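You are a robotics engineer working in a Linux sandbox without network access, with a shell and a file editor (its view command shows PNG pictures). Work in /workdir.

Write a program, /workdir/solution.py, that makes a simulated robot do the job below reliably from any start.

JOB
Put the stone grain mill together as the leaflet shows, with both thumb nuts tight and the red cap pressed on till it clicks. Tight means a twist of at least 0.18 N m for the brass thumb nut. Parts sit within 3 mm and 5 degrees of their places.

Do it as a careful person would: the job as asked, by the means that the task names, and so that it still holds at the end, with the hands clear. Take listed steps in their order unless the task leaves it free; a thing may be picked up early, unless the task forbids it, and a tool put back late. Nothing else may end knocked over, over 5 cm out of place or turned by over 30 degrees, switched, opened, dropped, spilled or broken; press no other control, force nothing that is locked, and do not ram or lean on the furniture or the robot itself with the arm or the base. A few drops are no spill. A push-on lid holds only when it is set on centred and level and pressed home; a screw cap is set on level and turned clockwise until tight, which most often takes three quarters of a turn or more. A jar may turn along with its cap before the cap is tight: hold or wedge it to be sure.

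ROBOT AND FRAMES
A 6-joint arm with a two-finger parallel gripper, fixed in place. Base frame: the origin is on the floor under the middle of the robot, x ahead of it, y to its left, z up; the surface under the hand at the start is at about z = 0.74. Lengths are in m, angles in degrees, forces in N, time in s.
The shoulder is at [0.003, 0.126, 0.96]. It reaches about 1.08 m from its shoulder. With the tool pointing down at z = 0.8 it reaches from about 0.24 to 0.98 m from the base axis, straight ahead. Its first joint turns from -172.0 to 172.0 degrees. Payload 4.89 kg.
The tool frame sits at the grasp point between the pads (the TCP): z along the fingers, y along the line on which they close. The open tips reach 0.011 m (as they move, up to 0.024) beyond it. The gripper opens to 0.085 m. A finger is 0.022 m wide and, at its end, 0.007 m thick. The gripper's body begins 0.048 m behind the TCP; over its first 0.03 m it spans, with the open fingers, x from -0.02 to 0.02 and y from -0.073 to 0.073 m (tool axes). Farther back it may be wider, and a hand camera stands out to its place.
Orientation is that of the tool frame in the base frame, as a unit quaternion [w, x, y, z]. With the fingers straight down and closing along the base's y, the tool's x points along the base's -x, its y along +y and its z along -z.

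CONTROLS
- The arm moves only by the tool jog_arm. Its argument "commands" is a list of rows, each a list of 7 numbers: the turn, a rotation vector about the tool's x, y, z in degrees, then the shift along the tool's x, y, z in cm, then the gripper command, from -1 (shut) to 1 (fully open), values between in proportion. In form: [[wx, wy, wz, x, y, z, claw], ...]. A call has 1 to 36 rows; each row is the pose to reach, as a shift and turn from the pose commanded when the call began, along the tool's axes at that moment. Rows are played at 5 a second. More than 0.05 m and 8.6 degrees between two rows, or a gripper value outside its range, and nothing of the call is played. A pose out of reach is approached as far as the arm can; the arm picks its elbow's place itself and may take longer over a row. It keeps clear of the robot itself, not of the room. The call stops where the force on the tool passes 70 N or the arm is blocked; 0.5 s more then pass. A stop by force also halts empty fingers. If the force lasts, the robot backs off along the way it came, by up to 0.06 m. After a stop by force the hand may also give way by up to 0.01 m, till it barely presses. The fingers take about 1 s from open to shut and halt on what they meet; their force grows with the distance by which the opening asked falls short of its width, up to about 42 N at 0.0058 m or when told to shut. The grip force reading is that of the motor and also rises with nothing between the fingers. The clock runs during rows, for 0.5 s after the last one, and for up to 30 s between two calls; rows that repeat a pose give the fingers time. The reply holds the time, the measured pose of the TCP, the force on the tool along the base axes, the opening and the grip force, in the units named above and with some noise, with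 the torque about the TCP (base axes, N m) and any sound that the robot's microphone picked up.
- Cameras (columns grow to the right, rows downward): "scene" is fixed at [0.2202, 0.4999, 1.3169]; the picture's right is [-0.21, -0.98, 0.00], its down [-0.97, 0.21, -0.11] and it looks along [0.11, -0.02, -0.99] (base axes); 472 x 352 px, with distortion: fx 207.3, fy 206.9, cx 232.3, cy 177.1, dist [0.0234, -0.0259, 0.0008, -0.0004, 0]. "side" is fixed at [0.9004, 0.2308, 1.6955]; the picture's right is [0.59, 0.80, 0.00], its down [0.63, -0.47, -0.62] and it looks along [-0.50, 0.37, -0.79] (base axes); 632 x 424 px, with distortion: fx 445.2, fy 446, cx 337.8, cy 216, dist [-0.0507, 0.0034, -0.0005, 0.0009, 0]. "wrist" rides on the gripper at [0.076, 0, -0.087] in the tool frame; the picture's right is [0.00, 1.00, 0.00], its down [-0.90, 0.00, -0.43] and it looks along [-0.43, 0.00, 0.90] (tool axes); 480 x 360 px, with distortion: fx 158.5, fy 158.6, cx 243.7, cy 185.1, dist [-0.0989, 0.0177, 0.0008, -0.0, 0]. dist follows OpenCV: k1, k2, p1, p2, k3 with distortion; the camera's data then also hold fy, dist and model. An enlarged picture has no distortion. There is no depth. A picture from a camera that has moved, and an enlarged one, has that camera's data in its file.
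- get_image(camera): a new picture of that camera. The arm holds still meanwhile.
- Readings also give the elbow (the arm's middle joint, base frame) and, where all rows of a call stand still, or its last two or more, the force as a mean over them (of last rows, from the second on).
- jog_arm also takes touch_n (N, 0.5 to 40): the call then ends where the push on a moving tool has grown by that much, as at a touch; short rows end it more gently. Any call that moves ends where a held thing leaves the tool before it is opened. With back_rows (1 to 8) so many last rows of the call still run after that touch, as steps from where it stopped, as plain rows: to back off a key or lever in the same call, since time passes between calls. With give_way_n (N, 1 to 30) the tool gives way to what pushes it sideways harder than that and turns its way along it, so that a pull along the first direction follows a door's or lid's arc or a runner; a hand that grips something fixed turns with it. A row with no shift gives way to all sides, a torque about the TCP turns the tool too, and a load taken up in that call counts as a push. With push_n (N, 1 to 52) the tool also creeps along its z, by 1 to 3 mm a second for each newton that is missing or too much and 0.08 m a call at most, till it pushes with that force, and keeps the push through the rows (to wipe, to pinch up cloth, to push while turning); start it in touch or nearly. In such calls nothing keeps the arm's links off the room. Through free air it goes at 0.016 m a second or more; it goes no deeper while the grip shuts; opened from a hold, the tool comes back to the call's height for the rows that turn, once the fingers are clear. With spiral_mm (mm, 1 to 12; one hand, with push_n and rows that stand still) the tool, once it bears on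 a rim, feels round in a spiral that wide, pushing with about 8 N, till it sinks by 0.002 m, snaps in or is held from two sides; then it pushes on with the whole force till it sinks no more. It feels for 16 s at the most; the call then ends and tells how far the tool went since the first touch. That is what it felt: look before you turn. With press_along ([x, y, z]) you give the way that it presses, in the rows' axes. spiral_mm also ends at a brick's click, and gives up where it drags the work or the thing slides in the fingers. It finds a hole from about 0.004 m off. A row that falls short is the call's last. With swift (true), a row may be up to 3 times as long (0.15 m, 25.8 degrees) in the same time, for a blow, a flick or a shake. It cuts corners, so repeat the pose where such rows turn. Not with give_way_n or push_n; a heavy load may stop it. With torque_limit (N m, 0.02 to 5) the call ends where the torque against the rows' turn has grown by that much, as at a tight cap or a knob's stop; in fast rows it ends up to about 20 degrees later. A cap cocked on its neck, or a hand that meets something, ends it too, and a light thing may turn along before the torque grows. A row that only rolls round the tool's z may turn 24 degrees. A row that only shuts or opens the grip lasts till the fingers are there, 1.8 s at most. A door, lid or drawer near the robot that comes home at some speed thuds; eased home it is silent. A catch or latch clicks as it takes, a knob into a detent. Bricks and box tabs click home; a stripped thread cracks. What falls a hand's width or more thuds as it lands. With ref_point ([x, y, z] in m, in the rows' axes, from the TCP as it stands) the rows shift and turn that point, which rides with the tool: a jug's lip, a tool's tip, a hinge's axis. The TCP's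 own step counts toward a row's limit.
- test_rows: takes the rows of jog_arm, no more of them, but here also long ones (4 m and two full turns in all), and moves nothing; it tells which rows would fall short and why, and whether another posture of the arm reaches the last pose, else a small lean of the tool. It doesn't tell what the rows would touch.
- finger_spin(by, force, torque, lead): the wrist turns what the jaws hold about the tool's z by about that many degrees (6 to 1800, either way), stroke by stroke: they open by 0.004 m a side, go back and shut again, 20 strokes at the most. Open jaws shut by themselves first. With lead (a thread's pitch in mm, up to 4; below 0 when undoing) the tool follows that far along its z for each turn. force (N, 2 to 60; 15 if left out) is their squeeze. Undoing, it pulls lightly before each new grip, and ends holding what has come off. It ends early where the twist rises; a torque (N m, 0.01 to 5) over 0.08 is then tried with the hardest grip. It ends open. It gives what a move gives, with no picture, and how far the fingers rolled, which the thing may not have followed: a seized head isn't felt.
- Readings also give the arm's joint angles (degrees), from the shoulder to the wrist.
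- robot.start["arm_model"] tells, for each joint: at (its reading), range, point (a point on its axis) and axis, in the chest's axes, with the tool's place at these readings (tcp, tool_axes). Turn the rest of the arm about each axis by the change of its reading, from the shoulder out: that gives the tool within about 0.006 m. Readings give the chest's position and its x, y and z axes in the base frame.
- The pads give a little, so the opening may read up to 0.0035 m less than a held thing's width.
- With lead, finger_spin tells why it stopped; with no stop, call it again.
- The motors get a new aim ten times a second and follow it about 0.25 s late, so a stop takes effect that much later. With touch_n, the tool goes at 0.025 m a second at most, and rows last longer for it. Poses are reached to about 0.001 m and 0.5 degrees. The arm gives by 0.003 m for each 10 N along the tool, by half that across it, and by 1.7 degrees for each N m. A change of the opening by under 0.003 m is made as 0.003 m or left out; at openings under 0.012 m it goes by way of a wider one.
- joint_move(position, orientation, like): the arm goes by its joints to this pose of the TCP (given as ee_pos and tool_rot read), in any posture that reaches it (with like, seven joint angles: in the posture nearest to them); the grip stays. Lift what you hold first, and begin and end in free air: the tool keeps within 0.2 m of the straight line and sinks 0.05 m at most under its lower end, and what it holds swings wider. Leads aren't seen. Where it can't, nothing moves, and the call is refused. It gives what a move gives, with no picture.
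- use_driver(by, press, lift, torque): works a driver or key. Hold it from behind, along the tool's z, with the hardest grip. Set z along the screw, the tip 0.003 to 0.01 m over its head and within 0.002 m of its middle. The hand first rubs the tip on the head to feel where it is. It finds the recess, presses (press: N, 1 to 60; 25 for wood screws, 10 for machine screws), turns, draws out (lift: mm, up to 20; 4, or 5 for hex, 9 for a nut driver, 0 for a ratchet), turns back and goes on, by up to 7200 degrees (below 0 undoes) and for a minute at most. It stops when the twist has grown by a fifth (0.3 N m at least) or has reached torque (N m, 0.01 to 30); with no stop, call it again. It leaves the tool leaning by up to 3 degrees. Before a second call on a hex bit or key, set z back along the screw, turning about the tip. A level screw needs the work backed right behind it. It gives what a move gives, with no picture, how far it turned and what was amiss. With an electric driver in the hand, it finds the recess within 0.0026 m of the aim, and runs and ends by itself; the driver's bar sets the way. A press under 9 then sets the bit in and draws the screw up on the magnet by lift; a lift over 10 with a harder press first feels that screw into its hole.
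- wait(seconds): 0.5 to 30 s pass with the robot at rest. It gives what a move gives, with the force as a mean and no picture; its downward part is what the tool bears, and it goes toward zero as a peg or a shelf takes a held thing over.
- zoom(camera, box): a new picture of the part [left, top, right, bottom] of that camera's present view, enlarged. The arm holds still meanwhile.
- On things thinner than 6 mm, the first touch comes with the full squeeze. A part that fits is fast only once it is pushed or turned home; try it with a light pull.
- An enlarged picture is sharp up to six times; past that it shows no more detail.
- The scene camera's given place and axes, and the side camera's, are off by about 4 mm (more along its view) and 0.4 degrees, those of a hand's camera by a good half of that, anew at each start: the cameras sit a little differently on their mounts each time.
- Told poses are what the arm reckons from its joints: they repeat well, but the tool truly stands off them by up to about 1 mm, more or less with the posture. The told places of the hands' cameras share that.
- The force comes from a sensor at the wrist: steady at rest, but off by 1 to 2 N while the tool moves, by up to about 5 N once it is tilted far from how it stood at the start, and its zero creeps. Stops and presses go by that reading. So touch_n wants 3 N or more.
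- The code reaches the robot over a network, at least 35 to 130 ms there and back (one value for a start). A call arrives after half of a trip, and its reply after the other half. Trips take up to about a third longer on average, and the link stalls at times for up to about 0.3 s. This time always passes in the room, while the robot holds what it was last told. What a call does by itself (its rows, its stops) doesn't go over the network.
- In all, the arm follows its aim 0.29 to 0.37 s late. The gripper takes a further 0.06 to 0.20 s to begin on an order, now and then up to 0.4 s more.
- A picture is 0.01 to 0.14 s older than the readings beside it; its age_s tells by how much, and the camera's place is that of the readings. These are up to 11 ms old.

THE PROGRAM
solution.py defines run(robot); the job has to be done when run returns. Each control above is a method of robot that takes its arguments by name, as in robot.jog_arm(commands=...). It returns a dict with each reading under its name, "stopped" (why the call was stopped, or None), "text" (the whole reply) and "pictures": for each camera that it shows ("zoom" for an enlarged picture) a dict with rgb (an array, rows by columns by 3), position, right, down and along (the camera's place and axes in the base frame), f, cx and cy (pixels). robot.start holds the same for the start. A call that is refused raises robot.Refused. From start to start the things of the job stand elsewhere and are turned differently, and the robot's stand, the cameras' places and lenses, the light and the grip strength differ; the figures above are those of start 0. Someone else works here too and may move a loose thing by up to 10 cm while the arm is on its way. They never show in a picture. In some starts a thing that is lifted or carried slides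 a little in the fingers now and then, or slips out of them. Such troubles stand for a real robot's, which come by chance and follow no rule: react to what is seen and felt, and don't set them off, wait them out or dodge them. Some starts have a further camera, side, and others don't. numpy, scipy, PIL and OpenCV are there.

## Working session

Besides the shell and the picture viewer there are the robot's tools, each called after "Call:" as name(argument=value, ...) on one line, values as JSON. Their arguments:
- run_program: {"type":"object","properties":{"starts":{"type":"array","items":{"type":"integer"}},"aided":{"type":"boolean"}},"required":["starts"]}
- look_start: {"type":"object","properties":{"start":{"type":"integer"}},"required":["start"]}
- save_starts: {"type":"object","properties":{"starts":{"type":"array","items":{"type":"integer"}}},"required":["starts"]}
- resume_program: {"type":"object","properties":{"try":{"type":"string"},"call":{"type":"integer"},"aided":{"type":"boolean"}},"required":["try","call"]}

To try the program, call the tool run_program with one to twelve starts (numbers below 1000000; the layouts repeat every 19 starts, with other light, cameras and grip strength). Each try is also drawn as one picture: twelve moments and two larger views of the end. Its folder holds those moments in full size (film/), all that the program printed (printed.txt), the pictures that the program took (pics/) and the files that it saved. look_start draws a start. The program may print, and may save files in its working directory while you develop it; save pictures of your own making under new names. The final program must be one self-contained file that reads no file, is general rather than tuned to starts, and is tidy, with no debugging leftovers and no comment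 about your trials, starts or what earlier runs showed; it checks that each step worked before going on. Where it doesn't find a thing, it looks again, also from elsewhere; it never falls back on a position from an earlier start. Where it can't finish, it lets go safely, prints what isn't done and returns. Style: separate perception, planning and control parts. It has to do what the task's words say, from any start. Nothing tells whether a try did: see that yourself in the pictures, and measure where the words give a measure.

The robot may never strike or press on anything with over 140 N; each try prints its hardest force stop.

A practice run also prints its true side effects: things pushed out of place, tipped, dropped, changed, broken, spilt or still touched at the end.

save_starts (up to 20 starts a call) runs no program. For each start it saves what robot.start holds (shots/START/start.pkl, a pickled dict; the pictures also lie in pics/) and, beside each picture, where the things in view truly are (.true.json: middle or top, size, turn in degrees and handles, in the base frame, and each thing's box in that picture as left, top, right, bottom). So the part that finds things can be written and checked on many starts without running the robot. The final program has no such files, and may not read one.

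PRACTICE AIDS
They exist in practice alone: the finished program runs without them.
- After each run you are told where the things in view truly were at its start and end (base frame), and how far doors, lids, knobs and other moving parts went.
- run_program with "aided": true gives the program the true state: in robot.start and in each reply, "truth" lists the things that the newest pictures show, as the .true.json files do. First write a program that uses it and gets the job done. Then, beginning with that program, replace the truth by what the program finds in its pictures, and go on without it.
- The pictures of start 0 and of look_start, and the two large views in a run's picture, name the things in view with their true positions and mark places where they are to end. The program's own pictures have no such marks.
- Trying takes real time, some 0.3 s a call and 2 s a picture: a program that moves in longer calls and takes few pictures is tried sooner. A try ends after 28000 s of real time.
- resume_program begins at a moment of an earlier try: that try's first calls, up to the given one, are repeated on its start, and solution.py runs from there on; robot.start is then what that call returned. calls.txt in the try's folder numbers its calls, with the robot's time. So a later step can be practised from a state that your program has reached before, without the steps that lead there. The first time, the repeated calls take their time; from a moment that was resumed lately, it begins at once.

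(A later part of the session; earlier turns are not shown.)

Call:
run_program(starts=[233,234,235,236,239,240,241,242,243,244,245,246], aided=true)

```text
start 233: the program ran to its end; ended at 2097 s after 851 calls; force stops 0; side effects: none; picture: runs/052_start233/film.png
truly, at the start (base frame, m): beech mill stand middle [0.43, 0.57, 0.851], turned 0.0 degrees; bronze bush middle [0.547, 0.481, 0.765], turned -27.0 degrees; flat-sided bed stone middle [0.075, 0.505, 0.762], turned 0.0 degrees; steel spindle middle [0.092, 0.62, 0.84], turned 0.0 degrees; white spacer ring middle [0.135, 0.394, 0.756], turned 157.0 degrees; round runner stone middle [0.19, 0.505, 0.768], turned 0.0 degrees; beech casing middle [0.61, 0.585, 0.781], turned -125.0 degrees; copper hopper middle [0.791, 0.606, 0.778], turned 165.0 degrees; dark bridge bar middle [0.69, 0.485, 0.758], turned 0.0 degrees; black crank middle [0.269, 0.432, 0.764], turned -97.0 degrees; flour catcher middle [0.394, 0.406, 0.77], turned 132.0 degrees; black sleeve middle [0.79, 0.439, 0.777], turned -13.0 degrees; black sleeve middle [0.808, 0.384, 0.777], turned 95.0 degrees; brass thumb nut middle [0.744, 0.439, 0.759], turned 13.0 degrees; brass thumb nut middle [0.656, 0.442, 0.759], turned 98.0 degrees; red spindle cap middle [0.642, 0.341, 0.759], turned -167.0 degrees
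truly, at the end (base frame, m): beech mill stand middle [0.43, 0.57, 0.851], turned 0.0 degrees; bronze bush middle [0.43, 0.569, 0.813], turned -6.0 degrees; flat-sided bed stone middle [0.431, 0.57, 0.824], turned 0.0 degrees; steel spindle middle [0.43, 0.569, 0.89], turned 0.0 degrees; white spacer ring middle [0.43, 0.569, 0.83], turned -15.0 degrees; round runner stone middle [0.43, 0.569, 0.851], turned 0.0 degrees; beech casing middle [0.43, 0.57, 0.843], turned -124.0 degrees; copper hopper middle [0.43, 0.57, 0.892], turned 171.0 degrees; dark bridge bar middle [0.43, 0.569, 0.93], turned 0.0 degrees; black crank middle [0.476, 0.57, 0.969], turned 0.0 degrees; flour catcher middle [0.43, 0.536, 0.778], turned 0.0 degrees; black sleeve middle [0.362, 0.569, 0.899], turned -22.0 degrees; black sleeve middle [0.498, 0.57, 0.899], turned 91.0 degrees; brass thumb nut middle [0.498, 0.57, 0.943], turned -9.0 degrees; brass thumb nut middle [0.362, 0.57, 0.943], turned -112.0 degrees; red spindle cap middle [0.43, 0.57, 0.973], turned -150.0 degrees
!!! FORCED DROP bronze bush [119.32 -87.98 185.01]
!!! SETBACK forced #101
!!! FORCED DROP bridge bar [263.17 -84.36 187.57]
!!! SETBACK forced #453
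!!! FORCED DROP thumb nut [ 67.53   0.2  216.53]
!!! SETBACK the thumb nut isn't seen in its place #533
!!! FORCED DROP thumb nut [ 280.21 -103.89  111.9 ]
!!! SETBACK forced #563
!!! FORCED DROP red cap [ 203.16 -209.76  137.86]
!!! SETBACK forced #803
END real 2989 s, cpu 357, sim 2097 s, calls 851

start 234: the program ran to its end; ended at 2518 s after 1016 calls; force stops 0; side effects: none; picture: runs/052_start234/film.png
truly, at the start (base frame, m): beech mill stand middle [0.553, 0.512, 0.851], turned 65.0 degrees; bronze bush middle [0.467, 0.285, 0.765], turned 15.0 degrees; flat-sided bed stone middle [0.175, 0.455, 0.762], turned 0.0 degrees; steel spindle middle [0.192, 0.57, 0.84], turned 0.0 degrees; white spacer ring middle [0.159, 0.334, 0.756], turned 46.0 degrees; round runner stone middle [0.29, 0.455, 0.768], turned 0.0 degrees; beech casing middle [0.72, 0.545, 0.781], turned 0.0 degrees; copper hopper middle [0.905, 0.539, 0.778], turned -22.0 degrees; dark bridge bar middle [0.911, 0.431, 0.758], turned -177.0 degrees; black crank middle [0.329, 0.573, 0.787], turned 95.0 degrees; flour catcher middle [0.581, 0.324, 0.77], turned 41.0 degrees; black sleeve middle [0.833, 0.334, 0.777], turned 51.0 degrees; black sleeve middle [0.882, 0.29, 0.777], turned -54.0 degrees; brass thumb nut middle [0.79, 0.318, 0.759], turned 79.0 degrees; brass thumb nut middle [0.802, 0.56, 0.759], turned -85.0 degrees; red spindle cap middle [0.386, 0.434, 0.759], turned 36.0 degrees
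truly, at the end (base frame, m): beech mill stand middle [0.553, 0.512, 0.851], turned 65.0 degrees; bronze bush middle [0.553, 0.512, 0.813], turned 19.0 degrees; flat-sided bed stone middle [0.553, 0.512, 0.824], turned -115.0 degrees; steel spindle middle [0.553, 0.512, 0.89], turned -24.0 degrees; white spacer ring middle [0.553, 0.512, 0.83], turned 79.0 degrees; round runner stone middle [0.553, 0.512, 0.851], turned -116.0 degrees; beech casing middle [0.553, 0.513, 0.843], turned 151.0 degrees; copper hopper middle [0.553, 0.514, 0.892], turned -18.0 degrees; dark bridge bar middle [0.553, 0.513, 0.93], turned -115.0 degrees; black crank middle [0.572, 0.555, 0.969], turned 66.0 degrees; flour catcher middle [0.583, 0.498, 0.778], turned 65.0 degrees; black sleeve middle [0.524, 0.45, 0.899], turned 176.0 degrees; black sleeve middle [0.581, 0.573, 0.899], turned -48.0 degrees; brass thumb nut middle [0.582, 0.574, 0.943], turned 68.0 degrees; brass thumb nut middle [0.524, 0.45, 0.943], turned -118.0 degrees; red spindle cap middle [0.553, 0.513, 0.973], turned 43.0 degrees
!!! FORCED DROP spindle [ -4.33  96.78 100.75]
!!! SETBACK forced #191
!!! FORCED DROP hopper [ 167.99 -294.26  105.01]
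!!! SETBACK forced #404
!!! FORCED DROP sleeve [ -35.96 -109.85  187.67]
!!! SETBACK forced #501
!!! SETBACK the sleeve doesn't go down to its place #580
!!! SETBACK the sleeve doesn't go down to its place #634
!!! FORCED DROP bridge bar [  80.48 -230.95  168.98]
!!! SETBACK forced #696
!!! FORCED DROP thumb nut [ 33.54 -90.74 194.38]
!!! SETBACK forced #853
END real 3475 s, cpu 382, sim 2518 s, calls 1016

start 235: the program ran to its end; ended at 2927 s after 968 calls; force stops 0; side effects: none; picture: runs/052_start235/film.png
truly, at the start (base frame, m): beech mill stand middle [0.282, 0.584, 0.851], turned -172.0 degrees; bronze bush middle [0.266, 0.353, 0.765], turned 30.0 degrees; flat-sided bed stone middle [0.058, 0.327, 0.762], turned -163.0 degrees; steel spindle middle [-0.008, 0.57, 0.84], turned 0.0 degrees; white spacer ring middle [-0.025, 0.351, 0.756], turned 173.0 degrees; round runner stone middle [0.09, 0.455, 0.768], turned 0.0 degrees; beech casing middle [0.488, 0.55, 0.781], turned -179.0 degrees; copper hopper middle [0.614, 0.57, 0.778], turned -178.0 degrees; dark bridge bar middle [0.642, 0.368, 0.758], turned 80.0 degrees; black crank middle [0.094, 0.57, 0.789], turned 0.0 degrees; flour catcher middle [0.185, 0.345, 0.77], turned 0.0 degrees; black sleeve middle [0.573, 0.304, 0.777], turned 178.0 degrees; black sleeve middle [0.312, 0.401, 0.777], turned -127.0 degrees; brass thumb nut middle [0.361, 0.317, 0.759], turned -92.0 degrees; brass thumb nut middle [0.712, 0.427, 0.759], turned -35.0 degrees; red spindle cap middle [0.456, 0.464, 0.759], turned 82.0 degrees
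truly, at the end (base frame, m): beech mill stand middle [0.282, 0.584, 0.851], turned -172.0 degrees; bronze bush middle [0.282, 0.583, 0.813], turned 32.0 degrees; flat-sided bed stone middle [0.282, 0.584, 0.824], turned -172.0 degrees; steel spindle middle [0.282, 0.583, 0.89], turned 8.0 degrees; white spacer ring middle [0.282, 0.584, 0.83], turned 29.0 degrees; round runner stone middle [0.281, 0.583, 0.851], turned 8.0 degrees; beech casing middle [0.282, 0.584, 0.843], turned -174.0 degrees; copper hopper middle [0.282, 0.585, 0.892], turned 180.0 degrees; dark bridge bar middle [0.282, 0.583, 0.93], turned -171.0 degrees; black crank middle [0.179, 0.575, 0.764], turned -105.0 degrees; flour catcher middle [0.277, 0.617, 0.778], turned -172.0 degrees; black sleeve middle [0.35, 0.594, 0.899], turned -179.0 degrees; black sleeve middle [0.215, 0.573, 0.899], turned -118.0 degrees; brass thumb nut middle [0.215, 0.574, 0.943], turned -115.0 degrees; brass thumb nut middle [0.349, 0.594, 0.943], turned -60.0 degrees; red spindle cap middle [0.456, 0.464, 0.759], turned 82.0 degrees
!!! FORCED DROP spindle [289.38 -29.65  54.2 ]
!!! SETBACK forced #172
!!! FORCED DROP sleeve [-108.21  110.28  159.51]
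!!! SETBACK forced #384
!!! FORCED DROP bridge bar [-324.43  266.92   50.14]
!!! SETBACK forced #483
!!! FORCED DROP crank [135.53 -51.14 175.52]
!!! SETBACK forced #689
!!! SETBACK no way is found to move the crank #706
!!! SETBACK the crank isn't found #742
!!! SETBACK no way is found to move the crank #758
!!! SETBACK the crank isn't found #794
!!! SETBACK no way is found to move the crank #810
!!! SETBACK the crank isn't found #846
!!! SETBACK no way is found to move the crank #862
!!! SETBACK the crank isn't found #898
!!! SETBACK no way is found to move the crank #914
!!! SETBACK the crank isn't found #950
Not done: crank, red cap; no way is found to move the crank.
!!! SETBACK no way is found to move the crank #966
END real 6030 s, cpu 2076, sim 2927 s, calls 968

start 236: the program ran to its end; ended at 2142 s after 875 calls; force stops 0; side effects: none; picture: runs/052_start236/film.png
truly, at the start (base frame, m): beech mill stand middle [0.361, 0.621, 0.851], turned 86.0 degrees; bronze bush middle [0.393, 0.42, 0.765], turned 4.0 degrees; flat-sided bed stone middle [-0.025, 0.555, 0.762], turned 0.0 degrees; steel spindle middle [-0.008, 0.67, 0.84], turned 0.0 degrees; white spacer ring middle [0.003, 0.45, 0.756], turned -13.0 degrees; round runner stone middle [0.09, 0.555, 0.768], turned 0.0 degrees; beech casing middle [0.52, 0.645, 0.781], turned 0.0 degrees; copper hopper middle [0.692, 0.662, 0.778], turned 142.0 degrees; dark bridge bar middle [0.59, 0.535, 0.758], turned 0.0 degrees; black crank middle [0.186, 0.634, 0.764], turned 102.0 degrees; flour catcher middle [0.276, 0.397, 0.77], turned -72.0 degrees; black sleeve middle [0.614, 0.386, 0.777], turned -161.0 degrees; black sleeve middle [0.706, 0.507, 0.777], turned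 -134.0 degrees; brass thumb nut middle [0.289, 0.494, 0.759], turned -156.0 degrees; brass thumb nut middle [0.487, 0.452, 0.759], turned -60.0 degrees; red spindle cap middle [0.43, 0.475, 0.759], turned -67.0 degrees
truly, at the end (base frame, m): beech mill stand middle [0.361, 0.621, 0.851], turned 86.0 degrees; bronze bush middle [0.361, 0.622, 0.813], turned 4.0 degrees; flat-sided bed stone middle [0.361, 0.621, 0.824], turned -94.0 degrees; steel spindle middle [0.361, 0.622, 0.89], turned -4.0 degrees; white spacer ring middle [0.361, 0.622, 0.83], turned 4.0 degrees; round runner stone middle [0.361, 0.621, 0.851], turned -97.0 degrees; beech casing middle [0.361, 0.622, 0.843], turned -6.0 degrees; copper hopper middle [0.361, 0.622, 0.892], turned 154.0 degrees; dark bridge bar middle [0.361, 0.621, 0.93], turned 86.0 degrees; black crank middle [0.364, 0.668, 0.969], turned 86.0 degrees; flour catcher middle [0.396, 0.619, 0.778], turned 86.0 degrees; black sleeve middle [0.365, 0.689, 0.899], turned -160.0 degrees; black sleeve middle [0.356, 0.553, 0.899], turned -26.0 degrees; brass thumb nut middle [0.365, 0.689, 0.943], turned 177.0 degrees; brass thumb nut middle [0.356, 0.553, 0.943], turned -89.0 degrees; red spindle cap middle [0.361, 0.622, 0.973], turned -67.0 degrees
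!!! FORCED DROP casing [  23.06 -115.26  222.09]
!!! SETBACK forced #46
!!! FORCED DROP hopper [  68.56 -264.33  142.27]
!!! SETBACK forced #402
!!! FORCED DROP sleeve [ -56.2  -222.91  150.06]
!!! SETBACK forced #496
!!! FORCED DROP bridge bar [ -30.33 -139.64  178.16]
!!! SETBACK forced #563
!!! FORCED DROP crank [-57.39 201.3  101.58]
!!! SETBACK forced #762
END real 3162 s, cpu 379, sim 2142 s, calls 875

start 239: the program ran to its end; ended at 1437 s after 479 calls; force stops 0; side effects: gm runner on the floor; picture: runs/052_start239/film.png
truly, at the start (base frame, m): beech mill stand middle [0.405, 0.65, 0.851], turned 178.0 degrees; bronze bush middle [0.589, 0.56, 0.765], turned -56.0 degrees; flat-sided bed stone middle [0.096, 0.484, 0.762], turned 170.0 degrees; steel spindle middle [0.142, 0.72, 0.84], turned 0.0 degrees; white spacer ring middle [0.17, 0.493, 0.756], turned 97.0 degrees; round runner stone middle [0.24, 0.605, 0.768], turned 0.0 degrees; beech casing middle [0.603, 0.464, 0.781], turned -102.0 degrees; copper hopper middle [0.844, 0.694, 0.778], turned 129.0 degrees; dark bridge bar middle [0.74, 0.585, 0.758], turned 0.0 degrees; black crank middle [0.425, 0.526, 0.764], turned -167.0 degrees; flour catcher middle [0.338, 0.441, 0.77], turned -89.0 degrees; black sleeve middle [0.851, 0.462, 0.777], turned -98.0 degrees; black sleeve middle [0.473, 0.436, 0.777], turned 165.0 degrees; brass thumb nut middle [0.645, 0.682, 0.759], turned 39.0 degrees; brass thumb nut middle [0.62, 0.607, 0.759], turned 179.0 degrees; red spindle cap middle [0.421, 0.462, 0.759], turned -153.0 degrees
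truly, at the end (base frame, m): beech mill stand middle [0.405, 0.65, 0.851], turned 178.0 degrees; bronze bush middle [0.405, 0.65, 0.813], turned -55.0 degrees; flat-sided bed stone middle [0.405, 0.65, 0.824], turned 178.0 degrees; steel spindle middle [0.405, 0.65, 0.89], turned -2.0 degrees; white spacer ring middle [0.405, 0.651, 0.83], turned 53.0 degrees; round runner stone middle [0.298, -0.054, 0.016], turned 111.0 degrees; beech casing middle [0.603, 0.464, 0.781], turned -102.0 degrees; copper hopper middle [0.844, 0.694, 0.778], turned 129.0 degrees; dark bridge bar middle [0.74, 0.585, 0.758], turned 0.0 degrees; black crank middle [0.425, 0.526, 0.764], turned -167.0 degrees; flour catcher middle [0.406, 0.684, 0.778], turned 178.0 degrees; black sleeve middle [0.851, 0.462, 0.777], turned -98.0 degrees; black sleeve middle [0.473, 0.436, 0.777], turned 165.0 degrees; brass thumb nut middle [0.645, 0.682, 0.759], turned 39.0 degrees; brass thumb nut middle [0.62, 0.607, 0.759], turned 179.0 degrees; red spindle cap middle [0.421, 0.462, 0.759], turned -153.0 degrees
!!! FORCED DROP bed stone [302.68 177.03 210.27]
!!! SETBACK forced #134
!!! FORCED DROP runner stone [  0.4    0.1  240.92]
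!!! SETBACK the runner stone isn't seen in its place #286
!!! SETBACK there is no room to take the runner stone #305
!!! SETBACK no way is found to move the runner stone #312
!!! SETBACK there is no room to take the runner stone #324
!!! SETBACK no way is found to move the runner stone #332
!!! SETBACK the runner stone isn't found #362
!!! SETBACK no way is found to move the runner stone #376
!!! SETBACK the runner stone isn't found #412
!!! SETBACK there is no room to take the runner stone #425
!!! SETBACK no way is found to move the runner stone #433
!!! SETBACK no way is found to move the runner stone #447
Not done: runner stone, casing, hopper, sleeve, sleeve, bridge bar, thumb nut, thumb nut, crank, red cap; the runner stone isn't found.
!!! SETBACK the runner stone isn't found #477
END real 3218 s, cpu 681, sim 1437 s, calls 479

start 240: the program ran to its end; ended at 1392 s after 401 calls; force stops 0; side effects: none; picture: runs/052_start240/film.png
truly, at the start (base frame, m): beech mill stand middle [0.267, 0.788, 0.851], turned -4.0 degrees; bronze bush middle [0.378, 0.648, 0.765], turned 164.0 degrees; flat-sided bed stone middle [-0.025, 0.655, 0.762], turned 0.0 degrees; steel spindle middle [-0.008, 0.77, 0.84], turned 0.0 degrees; white spacer ring middle [-0.009, 0.536, 0.756], turned -106.0 degrees; round runner stone middle [0.09, 0.655, 0.768], turned 0.0 degrees; beech casing middle [0.532, 0.726, 0.781], turned 111.0 degrees; copper hopper middle [0.692, 0.715, 0.778], turned 148.0 degrees; dark bridge bar middle [0.509, 0.56, 0.758], turned -65.0 degrees; black crank middle [0.169, 0.62, 0.764], turned -94.0 degrees; flour catcher middle [0.266, 0.559, 0.77], turned -176.0 degrees; black sleeve middle [0.38, 0.496, 0.777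], turned 137.0 degrees; black sleeve middle [0.349, 0.596, 0.777], turned 77.0 degrees; brass thumb nut middle [0.636, 0.524, 0.759], turned 49.0 degrees; brass thumb nut middle [0.686, 0.557, 0.759], turned -1.0 degrees; red spindle cap middle [0.317, 0.653, 0.759], turned 145.0 degrees
truly, at the end (base frame, m): beech mill stand middle [0.267, 0.788, 0.851], turned -4.0 degrees; bronze bush middle [0.33, 0.64, 0.765], turned 30.0 degrees; flat-sided bed stone middle [-0.025, 0.655, 0.762], turned 0.0 degrees; steel spindle middle [-0.008, 0.77, 0.84], turned 0.0 degrees; white spacer ring middle [-0.009, 0.536, 0.756], turned -106.0 degrees; round runner stone middle [0.09, 0.655, 0.768], turned 0.0 degrees; beech casing middle [0.532, 0.726, 0.781], turned 111.0 degrees; copper hopper middle [0.692, 0.715, 0.778], turned 148.0 degrees; dark bridge bar middle [0.509, 0.56, 0.758], turned -65.0 degrees; black crank middle [0.169, 0.62, 0.764], turned -94.0 degrees; flour catcher middle [0.265, 0.753, 0.778], turned -4.0 degrees; black sleeve middle [0.38, 0.496, 0.777], turned 137.0 degrees; black sleeve middle [0.349, 0.596, 0.777], turned 77.0 degrees; brass thumb nut middle [0.636, 0.524, 0.759], turned 49.0 degrees; brass thumb nut middle [0.686, 0.557, 0.759], turned -1.0 degrees; red spindle cap middle [0.307, 0.654, 0.759], turned 144.0 degrees
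!!! FORCED DROP bronze bush [ 121.25 -131.12   49.5 ]
!!! SETBACK forced #102
!!! SETBACK the bronze bush isn't where it was #137
!!! SETBACK no way is found to move the bronze bush #151
!!! SETBACK the bronze bush isn't where it was #171
!!! SETBACK the bronze bush isn't where it was #199
!!! SETBACK the bronze bush isn't where it was #234
!!! SETBACK the bronze bush isn't where it was #275
!!! SETBACK the bronze bush isn't where it was #296
!!! SETBACK the bronze bush isn't found #326
!!! SETBACK the bronze bush isn't where it was #352
!!! SETBACK the bronze bush isn't where it was #378
Not done: bronze bush, bed stone, spindle, white ring, runner stone, casing, hopper, sleeve, sleeve, bridge bar, thumb nut, thumb nut, crank, red cap; the bronze bush isn't where it was.
!!! SETBACK the bronze bush isn't where it was #399
END real 4237 s, cpu 1107, sim 1392 s, calls 401

start 241: the program ran to its end; ended at 1847 s after 453 calls; force stops 0; side effects: none; picture: runs/052_start241/film.png
truly, at the start (base frame, m): beech mill stand middle [0.332, 0.534, 0.851], turned -178.0 degrees; bronze bush middle [0.266, 0.425, 0.765], turned -85.0 degrees; flat-sided bed stone middle [-0.021, 0.366, 0.762], turned -155.0 degrees; steel spindle middle [-0.008, 0.62, 0.84], turned 0.0 degrees; white spacer ring middle [0.049, 0.366, 0.756], turned -89.0 degrees; round runner stone middle [0.09, 0.505, 0.768], turned 0.0 degrees; beech casing middle [0.671, 0.587, 0.781], turned 93.0 degrees; copper hopper middle [0.678, 0.378, 0.778], turned 81.0 degrees; dark bridge bar middle [0.59, 0.485, 0.758], turned 0.0 degrees; black crank middle [0.144, 0.666, 0.758], turned -9.0 degrees; flour catcher middle [0.158, 0.341, 0.77], turned -101.0 degrees; black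 sleeve middle [0.525, 0.572, 0.777], turned -106.0 degrees; black sleeve middle [0.277, 0.353, 0.777], turned -64.0 degrees; brass thumb nut middle [0.357, 0.411, 0.759], turned 81.0 degrees; brass thumb nut middle [0.566, 0.396, 0.759], turned -179.0 degrees; red spindle cap middle [0.501, 0.405, 0.759], turned -176.0 degrees
truly, at the end (base frame, m): beech mill stand middle [0.332, 0.534, 0.851], turned -178.0 degrees; bronze bush middle [0.266, 0.425, 0.765], turned -85.0 degrees; flat-sided bed stone middle [-0.021, 0.366, 0.762], turned -155.0 degrees; steel spindle middle [-0.008, 0.62, 0.84], turned 0.0 degrees; white spacer ring middle [0.049, 0.366, 0.756], turned -89.0 degrees; round runner stone middle [0.09, 0.505, 0.768], turned 0.0 degrees; beech casing middle [0.671, 0.587, 0.781], turned 93.0 degrees; copper hopper middle [0.678, 0.378, 0.778], turned 81.0 degrees; dark bridge bar middle [0.59, 0.485, 0.758], turned 0.0 degrees; black crank middle [0.144, 0.666, 0.758], turned -9.0 degrees; flour catcher middle [0.195, 0.412, 0.786], turned -98.0 degrees; black sleeve middle [0.525, 0.572, 0.777], turned -106.0 degrees; black sleeve middle [0.277, 0.353, 0.777], turned -64.0 degrees; brass thumb nut middle [0.357, 0.411, 0.759], turned 81.0 degrees; brass thumb nut middle [0.566, 0.396, 0.759], turned -179.0 degrees; red spindle cap middle [0.501, 0.405, 0.759], turned -176.0 degrees
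!!! FORCED DROP flour catcher [ 97.31  45.53 242.74]
!!! SETBACK forced #54
!!! SETBACK the flour catcher isn't found #91
!!! SETBACK the flour catcher isn't found #127
!!! SETBACK the flour catcher isn't found #163
!!! SETBACK the flour catcher isn't found #199
!!! SETBACK the flour catcher isn't found #235
!!! SETBACK the flour catcher isn't found #271
!!! SETBACK the flour catcher isn't found #307
!!! SETBACK the flour catcher isn't found #343
!!! SETBACK the flour catcher isn't found #379
!!! SETBACK the flour catcher isn't found #415
Not done: flour catcher, bronze bush, bed stone, spindle, white ring, runner stone, casing, hopper, sleeve, sleeve, bridge bar, thumb nut, thumb nut, crank, red cap; the flour catcher isn't found.
!!! SETBACK the flour catcher isn't found #451
END real 4945 s, cpu 1483, sim 1847 s, calls 453

start 242: the program ran to its end; ended at 2801 s after 959 calls; force stops 0; side effects: none; picture: runs/052_start242/film.png
truly, at the start (base frame, m): beech mill stand middle [0.272, 0.708, 0.851], turned 13.0 degrees; bronze bush middle [0.337, 0.474, 0.765], turned -60.0 degrees; flat-sided bed stone middle [-0.025, 0.605, 0.762], turned 0.0 degrees; steel spindle middle [-0.008, 0.72, 0.84], turned 0.0 degrees; white spacer ring middle [0.055, 0.483, 0.756], turned -23.0 degrees; round runner stone middle [0.09, 0.605, 0.768], turned 0.0 degrees; beech casing middle [0.52, 0.695, 0.781], turned 0.0 degrees; copper hopper middle [0.714, 0.72, 0.778], turned 14.0 degrees; dark bridge bar middle [0.626, 0.597, 0.758], turned -14.0 degrees; black crank middle [0.094, 0.72, 0.789], turned 0.0 degrees; flour catcher middle [0.267, 0.544, 0.77], turned -93.0 degrees; black sleeve middle [0.184, 0.46, 0.777], turned -151.0 degrees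; black sleeve middle [0.443, 0.564, 0.777], turned -103.0 degrees; brass thumb nut middle [0.602, 0.67, 0.759], turned 28.0 degrees; brass thumb nut middle [0.697, 0.507, 0.759], turned 10.0 degrees; red spindle cap middle [0.431, 0.46, 0.759], turned 110.0 degrees
truly, at the end (base frame, m): beech mill stand middle [0.272, 0.708, 0.851], turned 13.0 degrees; bronze bush middle [0.272, 0.708, 0.813], turned -62.0 degrees; flat-sided bed stone middle [0.272, 0.708, 0.824], turned 14.0 degrees; steel spindle middle [0.272, 0.708, 0.89], turned 13.0 degrees; white spacer ring middle [0.272, 0.708, 0.83], turned -175.0 degrees; round runner stone middle [0.272, 0.709, 0.851], turned -167.0 degrees; beech casing middle [0.273, 0.708, 0.843], turned 0.0 degrees; copper hopper middle [0.272, 0.709, 0.892], turned 30.0 degrees; dark bridge bar middle [0.272, 0.708, 0.93], turned 13.0 degrees; black crank middle [0.242, 0.729, 0.93], turned 16.0 degrees; flour catcher middle [0.28, 0.674, 0.778], turned 13.0 degrees; black sleeve middle [0.338, 0.724, 0.899], turned -133.0 degrees; black sleeve middle [0.206, 0.692, 0.899], turned -100.0 degrees; brass thumb nut middle [0.206, 0.692, 0.943], turned -10.0 degrees; brass thumb nut middle [0.339, 0.723, 0.943], turned -16.0 degrees; red spindle cap middle [0.431, 0.46, 0.759], turned 110.0 degrees
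!!! FORCED DROP runner stone [-196.99  -49.46  136.49]
!!! SETBACK forced #236
!!! FORCED DROP sleeve [ -26.52 -100.64  158.44]
!!! SETBACK forced #372
!!! FORCED DROP thumb nut [ 291.33 -181.89  131.34]
!!! SETBACK forced #503
!!! FORCED DROP thumb nut [ 312.84 -112.48   48.48]
!!! SETBACK forced #607
!!! FORCED DROP crank [-21.65  10.27 234.97]
!!! SETBACK forced #706
!!! SETBACK no way is found to move the crank #721
!!! SETBACK no way is found to move the crank #735
!!! SETBACK no way is found to move the crank #771
!!! SETBACK the crank isn't where it was #811
!!! SETBACK the crank isn't found #841
!!! SETBACK no way is found to move the crank #855
!!! SETBACK no way is found to move the crank #869
!!! SETBACK the crank isn't found #899
!!! SETBACK no way is found to move the crank #913
!!! SETBACK no way is found to move the crank #927
Not done: crank, red cap; the crank isn't found.
!!! SETBACK the crank isn't found #957
END real 5560 s, cpu 1686, sim 2800 s, calls 959

start 243: the program ran to its end; ended at 2133 s after 872 calls; force stops 0; side effects: none; picture: runs/052_start243/film.png
truly, at the start (base frame, m): beech mill stand middle [0.38, 0.62, 0.851], turned 0.0 degrees; bronze bush middle [0.254, 0.68, 0.765], turned -3.0 degrees; flat-sided bed stone middle [0.025, 0.555, 0.762], turned 0.0 degrees; steel spindle middle [0.042, 0.67, 0.84], turned 0.0 degrees; white spacer ring middle [-0.017, 0.457, 0.756], turned -170.0 degrees; round runner stone middle [0.14, 0.555, 0.768], turned 0.0 degrees; beech casing middle [0.57, 0.645, 0.781], turned 0.0 degrees; copper hopper middle [0.737, 0.63, 0.778], turned 26.0 degrees; dark bridge bar middle [0.532, 0.5, 0.758], turned -178.0 degrees; black crank middle [0.159, 0.676, 0.787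], turned -93.0 degrees; flour catcher middle [0.23, 0.397, 0.77], turned -24.0 degrees; black sleeve middle [0.384, 0.517, 0.777], turned 54.0 degrees; black sleeve middle [0.406, 0.419, 0.777], turned 93.0 degrees; brass thumb nut middle [0.534, 0.387, 0.759], turned 135.0 degrees; brass thumb nut middle [0.723, 0.413, 0.759], turned -95.0 degrees; red spindle cap middle [0.35, 0.396, 0.759], turned -143.0 degrees
truly, at the end (base frame, m): beech mill stand middle [0.38, 0.62, 0.851], turned 0.0 degrees; bronze bush middle [0.38, 0.62, 0.813], turned 22.0 degrees; flat-sided bed stone middle [0.38, 0.62, 0.824], turned 0.0 degrees; steel spindle middle [0.381, 0.62, 0.89], turned -1.0 degrees; white spacer ring middle [0.38, 0.619, 0.83], turned -10.0 degrees; round runner stone middle [0.381, 0.62, 0.851], turned 0.0 degrees; beech casing middle [0.38, 0.621, 0.843], turned -5.0 degrees; copper hopper middle [0.38, 0.621, 0.892], turned 18.0 degrees; dark bridge bar middle [0.381, 0.62, 0.93], turned -180.0 degrees; black crank middle [0.427, 0.619, 0.969], turned -1.0 degrees; flour catcher middle [0.38, 0.585, 0.778], turned 0.0 degrees; black sleeve middle [0.448, 0.62, 0.899], turned 25.0 degrees; black sleeve middle [0.312, 0.62, 0.899], turned 80.0 degrees; brass thumb nut middle [0.312, 0.62, 0.943], turned 109.0 degrees; brass thumb nut middle [0.448, 0.62, 0.943], turned -114.0 degrees; red spindle cap middle [0.382, 0.62, 0.973], turned -139.0 degrees
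!!! FORCED DROP sleeve [-114.17  -97.07   90.88]
!!! SETBACK forced #43
!!! FORCED DROP bed stone [-274.78  -28.38  214.02]
!!! SETBACK forced #197
!!! FORCED DROP white ring [-397.91 -161.92   49.44]
!!! SETBACK forced #294
!!! FORCED DROP hopper [356.65   7.38  50.39]
!!! SETBACK forced #434
!!! FORCED DROP crank [-219.72  100.99  291.06]
!!! SETBACK forced #744
!!! SETBACK the part has slipped out of the fingers #773
END real 3281 s, cpu 421, sim 2133 s, calls 872

start 244: the program ran to its end; ended at 2443 s after 936 calls; force stops 0; side effects: gm nut2 on the floor; picture: runs/052_start244/film.png
truly, at the start (base frame, m): beech mill stand middle [0.38, 0.62, 0.851], turned 0.0 degrees; bronze bush middle [0.235, 0.539, 0.765], turned 77.0 degrees; flat-sided bed stone middle [0.025, 0.555, 0.762], turned 0.0 degrees; steel spindle middle [0.042, 0.67, 0.84], turned 0.0 degrees; white spacer ring middle [0.13, 0.44, 0.756], turned 0.0 degrees; round runner stone middle [0.14, 0.555, 0.768], turned 0.0 degrees; beech casing middle [0.57, 0.645, 0.781], turned 0.0 degrees; copper hopper middle [0.715, 0.645, 0.778], turned 0.0 degrees; dark bridge bar middle [0.626, 0.56, 0.758], turned -175.0 degrees; black crank middle [0.144, 0.67, 0.789], turned 0.0 degrees; flour catcher middle [0.364, 0.446, 0.77], turned -112.0 degrees; black sleeve middle [0.516, 0.477, 0.777], turned -28.0 degrees; black sleeve middle [0.26, 0.498, 0.777], turned 100.0 degrees; brass thumb nut middle [0.674, 0.472, 0.759], turned 95.0 degrees; brass thumb nut middle [0.468, 0.513, 0.759], turned 131.0 degrees; red spindle cap middle [0.642, 0.404, 0.759], turned 25.0 degrees
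truly, at the end (base frame, m): beech mill stand middle [0.38, 0.62, 0.851], turned 0.0 degrees; bronze bush middle [0.381, 0.62, 0.813], turned 72.0 degrees; flat-sided bed stone middle [0.38, 0.62, 0.824], turned 0.0 degrees; steel spindle middle [0.381, 0.62, 0.89], turned 0.0 degrees; white spacer ring middle [0.381, 0.62, 0.83], turned 128.0 degrees; round runner stone middle [0.381, 0.62, 0.851], turned 0.0 degrees; beech casing middle [0.38, 0.621, 0.843], turned 13.0 degrees; copper hopper middle [0.381, 0.621, 0.892], turned 5.0 degrees; dark bridge bar middle [0.381, 0.62, 0.93], turned 180.0 degrees; black crank middle [0.144, 0.67, 0.789], turned 0.0 degrees; flour catcher middle [0.381, 0.586, 0.778], turned 0.0 degrees; black sleeve middle [0.448, 0.62, 0.899], turned -23.0 degrees; black sleeve middle [0.313, 0.621, 0.899], turned 100.0 degrees; brass thumb nut middle [0.448, 0.62, 0.943], turned 79.0 degrees; brass thumb nut middle [1.169, -0.361, 0.014], turned -32.0 degrees; red spindle cap middle [0.642, 0.404, 0.759], turned 25.0 degrees
!!! FORCED DROP flour catcher [  -2.26 -168.6    88.36]
!!! SETBACK forced #52
!!! FORCED DROP white ring [-96.92 -70.6  194.28]
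!!! SETBACK forced #246
!!! SETBACK the part has slipped out of the fingers #362
!!! SETBACK the fingers missed the hopper #423
!!! FORCED DROP thumb nut [ 87.13  -8.08 207.5 ]
!!! SETBACK forced #590
!!! FORCED DROP thumb nut [-45.91 -10.26 215.61]
!!! SETBACK forced #695
!!! SETBACK the thumb nut isn't where it was #723
!!! SETBACK the thumb nut isn't where it was #736
!!! SETBACK the thumb nut isn't where it was #756
!!! SETBACK the thumb nut isn't where it was #776
!!! SETBACK the thumb nut isn't where it was #810
!!! SETBACK the thumb nut isn't where it was #830
!!! SETBACK the thumb nut isn't found #860
!!! SETBACK no way is found to move the thumb nut #874
!!! SETBACK the thumb nut isn't where it was #894
!!! SETBACK the thumb nut isn't where it was #914
Not done: thumb nut, crank, red cap; the thumb nut isn't where it was.
!!! SETBACK the thumb nut isn't where it was #934
END real 4769 s, cpu 1117, sim 2443 s, calls 936

start 245: the program ran to its end; ended at 2872 s after 1247 calls; force stops 0; side effects: none; picture: runs/052_start245/film.png
truly, at the start (base frame, m): beech mill stand middle [0.26, 0.634, 0.851], turned -179.0 degrees; bronze bush middle [0.341, 0.469, 0.765], turned 19.0 degrees; flat-sided bed stone middle [-0.025, 0.605, 0.762], turned 0.0 degrees; steel spindle middle [-0.008, 0.72, 0.84], turned 0.0 degrees; white spacer ring middle [0.022, 0.482, 0.756], turned -78.0 degrees; round runner stone middle [0.09, 0.605, 0.768], turned 0.0 degrees; beech casing middle [0.52, 0.695, 0.781], turned 0.0 degrees; copper hopper middle [0.685, 0.729, 0.778], turned 5.0 degrees; dark bridge bar middle [0.59, 0.585, 0.758], turned 0.0 degrees; black crank middle [0.094, 0.72, 0.789], turned 0.0 degrees; flour catcher middle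 [0.185, 0.495, 0.77], turned 0.0 degrees; black sleeve middle [0.462, 0.546, 0.777], turned -71.0 degrees; black sleeve middle [0.245, 0.483, 0.777], turned -122.0 degrees; brass thumb nut middle [0.494, 0.502, 0.759], turned 115.0 degrees; brass thumb nut middle [0.635, 0.456, 0.759], turned 57.0 degrees; red spindle cap middle [0.375, 0.692, 0.759], turned 87.0 degrees
truly, at the end (base frame, m): beech mill stand middle [0.26, 0.634, 0.851], turned -179.0 degrees; bronze bush middle [0.261, 0.634, 0.813], turned 23.0 degrees; flat-sided bed stone middle [0.261, 0.634, 0.824], turned -1.0 degrees; steel spindle middle [0.261, 0.634, 0.89], turned 1.0 degrees; white spacer ring middle [0.26, 0.634, 0.83], turned 118.0 degrees; round runner stone middle [0.261, 0.635, 0.851], turned -178.0 degrees; beech casing middle [0.259, 0.635, 0.843], turned 2.0 degrees; copper hopper middle [0.259, 0.635, 0.892], turned 9.0 degrees; dark bridge bar middle [0.261, 0.634, 0.93], turned 1.0 degrees; black crank middle [0.215, 0.633, 0.969], turned -179.0 degrees; flour catcher middle [0.26, 0.668, 0.778], turned -179.0 degrees; black sleeve middle [0.328, 0.635, 0.899], turned -66.0 degrees; black sleeve middle [0.192, 0.633, 0.899], turned -122.0 degrees; brass thumb nut middle [0.192, 0.633, 0.943], turned 14.0 degrees; brass thumb nut middle [0.328, 0.635, 0.943], turned 11.0 degrees; red spindle cap middle [0.261, 0.634, 0.973], turned 93.0 degrees
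!!! SETBACK the part has slipped out of the fingers #172
!!! SETBACK the spindle doesn't go down to its place #307
!!! SETBACK the spindle doesn't go down to its place #363
!!! SETBACK the spindle doesn't go down to its place #419
!!! SETBACK the spindle doesn't go down to its place #472
!!! FORCED DROP hopper [-408.85  -89.5   104.53]
!!! SETBACK forced #682
!!! FORCED DROP sleeve [-205.85   87.33  205.27]
!!! SETBACK forced #742
!!! FORCED DROP bridge bar [-333.13   50.76  141.6 ]
!!! SETBACK forced #842
!!! FORCED DROP thumb nut [-172.7    92.8   250.03]
!!! SETBACK forced #906
!!! SETBACK the part has slipped out of the fingers #937
!!! SETBACK the part has slipped out of the fingers #1041
!!! FORCED DROP crank [139.41 -86.15 194.7 ]
!!! SETBACK forced #1139
END real 4094 s, cpu 592, sim 2872 s, calls 1247

start 246: the program ran to its end; ended at 2530 s after 1055 calls; force stops 0; side effects: gm runner was dropped, not set down; gm bush was dropped, not set down; gm casing was dropped, not set down; picture: runs/052_start246/film.png
truly, at the start (base frame, m): beech mill stand middle [0.403, 0.68, 0.851], turned 22.0 degrees; bronze bush middle [0.164, 0.525, 0.765], turned 140.0 degrees; flat-sided bed stone middle [0.025, 0.655, 0.762], turned 0.0 degrees; steel spindle middle [0.042, 0.77, 0.84], turned 0.0 degrees; white spacer ring middle [0.067, 0.558, 0.756], turned -167.0 degrees; round runner stone middle [0.14, 0.655, 0.768], turned 0.0 degrees; beech casing middle [0.57, 0.745, 0.781], turned 0.0 degrees; copper hopper middle [0.718, 0.76, 0.778], turned 18.0 degrees; dark bridge bar middle [0.64, 0.635, 0.758], turned 0.0 degrees; black crank middle [0.259, 0.731, 0.764], turned 132.0 degrees; flour catcher middle [0.301, 0.535,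 0.77], turned 90.0 degrees; black sleeve middle [0.626, 0.671, 0.777], turned -82.0 degrees; black sleeve middle [0.637, 0.572, 0.777], turned -166.0 degrees; brass thumb nut middle [0.763, 0.588, 0.759], turned -104.0 degrees; brass thumb nut middle [0.754, 0.635, 0.759], turned 114.0 degrees; red spindle cap middle [0.432, 0.494, 0.759], turned 107.0 degrees
truly, at the end (base frame, m): beech mill stand middle [0.403, 0.68, 0.851], turned 22.0 degrees; bronze bush middle [0.403, 0.68, 0.813], turned 158.0 degrees; flat-sided bed stone middle [0.403, 0.68, 0.824], turned 22.0 degrees; steel spindle middle [0.403, 0.68, 0.89], turned 23.0 degrees; white spacer ring middle [0.403, 0.68, 0.83], turned -172.0 degrees; round runner stone middle [0.403, 0.68, 0.851], turned -158.0 degrees; beech casing middle [0.403, 0.68, 0.843], turned -7.0 degrees; copper hopper middle [0.402, 0.679, 0.892], turned 58.0 degrees; dark bridge bar middle [0.403, 0.679, 0.93], turned 22.0 degrees; black crank middle [0.445, 0.697, 0.969], turned 23.0 degrees; flour catcher middle [0.416, 0.648, 0.778], turned 22.0 degrees; black sleeve middle [0.466, 0.706, 0.899], turned -74.0 degrees; black sleeve middle [0.34, 0.654, 0.899], turned -167.0 degrees; brass thumb nut middle [0.466, 0.706, 0.943], turned -125.0 degrees; brass thumb nut middle [0.34, 0.654, 0.943], turned 56.0 degrees; red spindle cap middle [0.403, 0.68, 0.973], turned 117.0 degrees
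!!! FORCED DROP bronze bush [-280.92  -51.4   209.38]
!!! SETBACK forced #99
!!! SETBACK the part has slipped out of the fingers #128
!!! FORCED DROP spindle [-80.42  85.57  97.05]
!!! SETBACK forced #228
!!! SETBACK the part has slipped out of the fingers #285
!!! SETBACK there is no room to take the spindle #305
!!! FORCED DROP runner stone [-227.7    80.54  241.96]
!!! SETBACK forced #437
!!! FORCED DROP casing [178.91  -3.55 210.86]
!!! SETBACK forced #504
!!! SETBACK the fingers missed the hopper #565
!!! SETBACK the crank can't be brought to its place #942
!!! SETBACK the crank can't be brought to its place #943
!!! FORCED DROP red cap [ -12.   -102.99  203.74]
!!! SETBACK forced #1011
END real 3736 s, cpu 567, sim 2530 s, calls 1055
```

```bash
cd /workdir; sed -n '/FORCED DROP/,$p' runs/052_start240/log.txt | cut -c1-210 | head -50; echo; sed -n '/FORCED DROP/,$p' runs/052_start241/log.txt | cut -c1-210 | head -10; echo; sed -n '/FORCED DROP crank/,$p' runs/052_start235/log.txt | cut -c1-210 | head -20; echo; sed -n '/#172/,/#480/p' runs/052_start245/log.txt | grep -v "jog_ar" | cut -c1-200 | head -70
```

```text
!!! FORCED DROP bronze bush [ 121.25 -131.12   49.5 ]
Trying again: forced.
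!!! SETBACK forced #102
do ['bronze bush'] #104 t=252
find_missing ['bronze bush'] #104
   bronze bush found [636.06 868.03  47.43] yaw -14.4 tilt 112.2 cpu 99 [([0.33, 0.64, 0.765], 180)]
    see stand #132 e0.76 p0.90 s0.73 d[ 0.52  0.53 -0.71 -0.04  0.01  0.08]
pick ['bronze bush'] #132 t=367
    see bronze bush #137 e0.27 p0.36 s0.88 d[ 0.14 -5.49 -4.85 -0.05  0.21 -0.09]
    improved bronze bush e0.31 p0.46 s0.89 d[-0.26 -5.1  -0.7   2.03 -0.53  0.39]
    see bronze bush #137 e0.32 p0.32 s1.03 d[-2.87  1.16  1.83  0.02 -0.28  0.12]
Trying again: the bronze bush isn't where it was.
!!! SETBACK the bronze bush isn't where it was #137
do ['bronze bush'] #138 t=390
find_missing ['bronze bush'] #138
   bronze bush found [726.09 829.94   1.72] yaw 0.7 tilt 95.0 cpu 25 [([0.33, 0.64, 0.765], 180)]
    see bronze bush #151 e0.17 p0.53 s1.01 d[ 1.82 -1.8  -1.11  0.08  2.38 -0.21]
    improved bronze bush e0.36 p0.54 s1.00 d[  2.71 -11.89  -1.98  13.49  -3.29   2.58]
    see bronze bush #151 e0.15 p0.56 s0.81 d[-0.5   0.25 -0.53 -0.3  -0.16  0.05]
Trying again: no way is found to move the bronze bush.
!!! SETBACK no way is found to move the bronze bush #151
do ['bronze bush'] #152 t=458
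find_missing ['bronze bush'] #152
   bronze bush found [ 49.61 767.08  35.63] yaw 26.7 tilt 166.1 cpu 46 [([0.33, 0.64, 0.765], 180)]
pick ['bronze bush'] #167 t=486
    see bronze bush #171 e0.14 p0.43 s1.03 d[ 0.45 -0.63  0.78 -0.34 -0.48 -2.15]
    improved bronze bush e0.19 p0.44 s0.95 d[ 0.04 -0.81  0.88 -9.9  -4.83  2.33]
    see bronze bush #171 e0.14 p0.40 s0.88 d[ 0.08 -1.94 -2.48  0.6  -0.   -3.03]
Trying again: the bronze bush isn't where it was.
!!! SETBACK the bronze bush isn't where it was #171
do ['bronze bush'] #172 t=527
find_missing ['bronze bush'] #172
   bronze bush found [635.87 872.86  36.68] yaw -17.4 tilt 109.9 cpu 51 [([0.33, 0.64, 0.765], 180)]
    see stand #194 e0.76 p0.86 s0.83 d[-0.54 -0.26 -0.06 -0.11 -0.05 -0.09]
pick ['bronze bush'] #194 t=603
    see bronze bush #199 e0.57 p0.37 s0.84 d[ -1.96 -16.28  -1.51   0.54   2.73  -7.79]
    improved bronze bush e0.64 p0.35 s0.56 d[ 1.   -7.48 -0.1   0.23 -0.04  3.39]
    see bronze bush #199 e0.38 p0.64 s0.76 d[ 0.05 -3.3  -0.49  2.94 -0.02 -0.06]
Trying again: the bronze bush isn't where it was.
!!! SETBACK the bronze bush isn't where it was #199
do ['bronze bush'] #200 t=621
find_missing ['bronze bush'] #200
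   bronze bush found [678.72 563.81  31.24] yaw 1.6 tilt 170.9 cpu 134 [([0.33, 0.64, 0.765], 180)]
pick ['bronze bush'] #229 t=707
    see bronze bush #234 e0.20 p0.18 s1.12 d[ 3.01  4.88  3.81 -3.04  3.    4.59]
    improved bronze bush e0.42 p0.21 s0.97 d[  1.69   0.02  13.83  -6.77 -12.29  10.05]
    see bronze bush #234 e0.47 p0.25 s0.35 d[  1.92   2.39 -15.33   2.48  -5.9    6.95]
Trying again: the bronze bush isn't where it was.
!!! SETBACK the bronze bush isn't where it was #234
do ['bronze bush'] #235 t=752

!!! FORCED DROP flour catcher [ 97.31  45.53 242.74]
Trying again: forced.
!!! SETBACK forced #54
do ['flour catcher'] #56 t=161
find_missing ['flour catcher'] #56
   flour catcher STILL MISSING cpu 115 [([0.195, 0.412, 0.786], 90)]
shift_stand [] #91 t=279
Trying again: the flour catcher isn't found.
!!! SETBACK the flour catcher isn't found #91
do ['flour catcher'] #92 t=311

!!! FORCED DROP crank [135.53 -51.14 175.52]
Trying again: forced.
!!! SETBACK forced #689
do ['crank'] #691 t=1738
find_missing ['crank'] #691
   crank found [180.75 574.5   13.97] yaw -104.7 tilt 86.7 cpu 85 [([0.179, 0.575, 0.764], 87)]
    see crank #706 e0.61 p0.55 s0.93 d[-0.05  2.61 -0.78 -1.92  0.11  3.28]
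Trying again: no way is found to move the crank.
!!! SETBACK no way is found to move the crank #706
do ['crank'] #707 t=1812
find_missing ['crank'] #707
   crank STILL MISSING cpu 297 [([0.179, 0.575, 0.764], 87)]
Trying again: the crank isn't found.
!!! SETBACK the crank isn't found #742
do ['crank'] #743 t=1961
find_missing ['crank'] #743
   crank found [180.12 574.26  11.65] yaw -105.0 tilt 91.3 cpu 81 [([0.179, 0.575, 0.764], 87)]
    see crank #758 e0.60 p0.59 s0.93 d[-0.28  0.3  -0.33  0.49 -0.31  0.04]
Trying again: no way is found to move the crank.
!!! SETBACK no way is found to move the crank #758

Trying again: the part has slipped out of the fingers.
!!! SETBACK the part has slipped out of the fingers #172
do ['bed stone'] #174 t=380
find_missing ['bed stone'] #174
   bed stone found [-24.73 604.51  10.77] yaw -179.5 tilt 0.8 cpu 22 [([-0.025, 0.605, 0.762], 0)]
    see stand #188 e0.69 p0.76 s0.70 d[-0.13  0.1   0.41 -0.04 -0.03 -0.07]
pick ['bed stone'] #188 t=430
    see bed stone #193 e0.67 p0.57 s0.78 d[-0.1  -0.38 -0.82 -0.43 -0.57  0.47]
    see bed stone #199 e0.67 p0.42 s0.76 d[ 0.04 -0.13 -0.16  0.35  0.34  0.55]
    in hand  d [ 0.22  0.03  0.04 -0.04 -0.4  -0.49] true-believed [-0.54  0.21  0.4 ] tilt 0/0.3
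  held bed stone hold 3 w 72.0 lean 0 F [-0.09  0.07 -2.14]
place ['bed stone'] #200 t=458
    review stand e0.68 p0.69 s0.51
    see bed stone #204 e0.69 p0.46 s0.76 d[-0.23  0.26 -0.49 -0.12  0.05 -0.16]
    see bed stone #204 e0.69 p0.45 s0.76 d[ 0.01 -0.03 -0.03 -0.05 -0.01 -0.19]
    in hand  d [ 0.02  0.02  0.05 -0.06 -0.02  0.23] true-believed [-0.59 -0.3   0.25] tilt 0/0.2
  trim err [-0.31 -0.19  0.14] [ 0.07 -0.19 -0.21]
  LOWER bed stone gap -0.5 in stand [-0.09  0.29 61.54] yaw -179.8 tilt 0.2 F [-0.3  -0.7   3.84]
inspect ['bed stone'] #209 t=480
    see stand #214 e0.67 p0.68 s0.66 d[ 0.12  0.12  0.48 -0.09 -0.05 -0.02]
    see bed stone #214 e0.74 p0.59 s0.76 d[ 0.02 -0.12 -0.24  0.12  0.31 -0.33]
  INSPECT bed stone [ 0.03  0.1  -0.24 -0.12 -0.31 -0.12]
  TRUE flat-sided bed stone [ 0.  0. 72.] foot 62 yaw 180.0 tilt 0 | stand [0.26, 0.634, 0.851] -179.0
do ['spindle'] #214 t=484
    see stand #220 e0.65 p0.71 s0.93 d[-0.06 -0.23  0.28 -0.1  -0.01  0.  ]
    see bronze bush #220 e0.86 p0.47 s0.77 d[-0.08 -0.34 -0.13  0.01  0.03  0.  ]
pick ['spindle'] #220 t=492
    see spindle #224 e0.56 p0.97 s0.85 d[-0.25  0.46 -0.97  0.09 -0.02 -2.99]
    see spindle #224 e0.53 p0.97 s0.85 d[  0.18   0.13  -0.35   0.09  -0.14 -22.28]
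    see spindle #224 e0.36 p0.97 s0.83 d[-0.1   0.78 -1.26 -0.16  0.2   1.85]
    see spindle #224 e0.53 p0.97 s0.82 d[-0.03 -0.69 -0.18 -0.36 -0.02 15.47]
    see spindle #232 e0.65 p0.89 s0.35 d[ 0.59 -0.01 -0.51 -0.08  0.05 -0.15]
    in hand  d [-0.27  0.06  0.01  0.08 -0.04  0.13] true-believed [ 0.59  0.07 -0.31] tilt 0/0.0
  held spindle hold 0 w 6.8 lean 0 F [ 0.16 -0.09 -1.72]
place ['spindle'] #233 t=514
    review stand e0.60 p0.68 s0.90
    see spindle #237 e0.33 p0.83 s0.46 d[ 4.98  0.94 -1.63  0.38 -1.06 -1.37]
    see spindle #237 e0.27 p0.75 s0.41 d[-0.07  0.3  -0.05  0.47 -0.23  0.08]
    improved spindle e0.40 p0.74 s0.44 d[ 7.28  0.88 -3.36  0.27 -4.7  -0.35]
    in hand SLID d [-6.74  1.21  4.72 -0.63 -5.8   1.66] true-believed [-6.21  1.28 22.61] tilt 14/5.9
  trim err [-0.05  0.09 -0.27] [-0.1   0.09  0.14]
    see spindle #243 e0.22 p0.65 s0.41 d[-0.68  1.89  3.61  0.92  1.58  0.17]
    see spindle #243 e0.26 p0.65 s0.50 d[ 0.27 -0.   -0.1  -0.46  0.25  0.81]
    improved spindle e0.51 p0.64 s0.41 d[ 36.32  -0.2   -2.14   0.37 -31.53  -1.28]
    in hand SLID d [ -8.11   1.15   9.49  -0.7  -29.96   2.15] true-believed [16.86 -1.41 22.33] tilt 18/30.0
    see spindle #267 e0.43 p0.69 s0.41 d[ 1.54  0.06 -7.55  0.28 -0.57  5.86]
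    see spindle #267 e0.52 p0.54 s0.37 d[-0.18  0.45  0.14  0.33 -0.1  -0.72]
    in hand  d [ 0.4   0.02  0.12 -0.32 -0.08  0.17] true-believed [-6.34 -1.8   8.55] tilt 7/0.3
Trying again: the spindle doesn't go down to its place.
!!! SETBACK the spindle doesn't go down to its place #307
do ['spindle'] #308 t=630
    see stand #313 e0.63 p0.63 s0.56 d[-0.08  0.3   0.33 -0.03  0.    0.18]
    see bronze bush #313 e0.88 p0.34 s0.61 d[ 0.53  0.73 -0.2  -0.01 -0.    0.  ]
place ['spindle'] #313 t=636
    review stand e0.53 p0.57 s0.71
    see spindle #317 e0.55 p0.48 s0.27 d[-2.68  1.96 -4.21  0.92  0.76 -2.09]
    see spindle #317 e0.33 p0.42 s0.37 d[-0.12  0.11 -0.01  0.07  0.04  0.04]
    improved spindle e0.69 p0.46 s0.53 d[-5.   -3.88 -9.1  -1.25  4.68 -3.02]
    in hand SLID d [-7.48 -0.9  10.9  -2.57  5.15  3.66] true-believed [-3.15  0.03 -5.42] tilt 5/5.4
  trim err [0.01 0.33 0.16] [-0.04 -0.31 -0.23]
    see spindle #323 e0.67 p0.40 s0.63 d[-0.64 -0.28 -0.9  -0.2   0.43 -1.94]
    see spindle #323 e0.69 p0.43 s0.53 d[-0.   -0.16 -0.3  -0.09  0.19 -0.1 ]
    in hand  d [ 0.02 -0.06  0.03  0.42  0.02 -0.66] true-believed [-3.05 -0.27 -4.63] tilt 11/0.3
Trying again: the spindle doesn't go down to its place.
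!!! SETBACK the spindle doesn't go down to its place #363
do ['spindle'] #364 t=712
put_away [] #364 t=712
set_down [] #364 t=712
    see holder #369 e0.69 p0.76 s0.47 d[ 0.34  0.42  0.48  0.01 -0.09 -0.22]
    see spindle #373 e0.65 p0.48 s0.56 d[-0.59 -0.03 -0.68 -0.1   0.73 -1.12]
```

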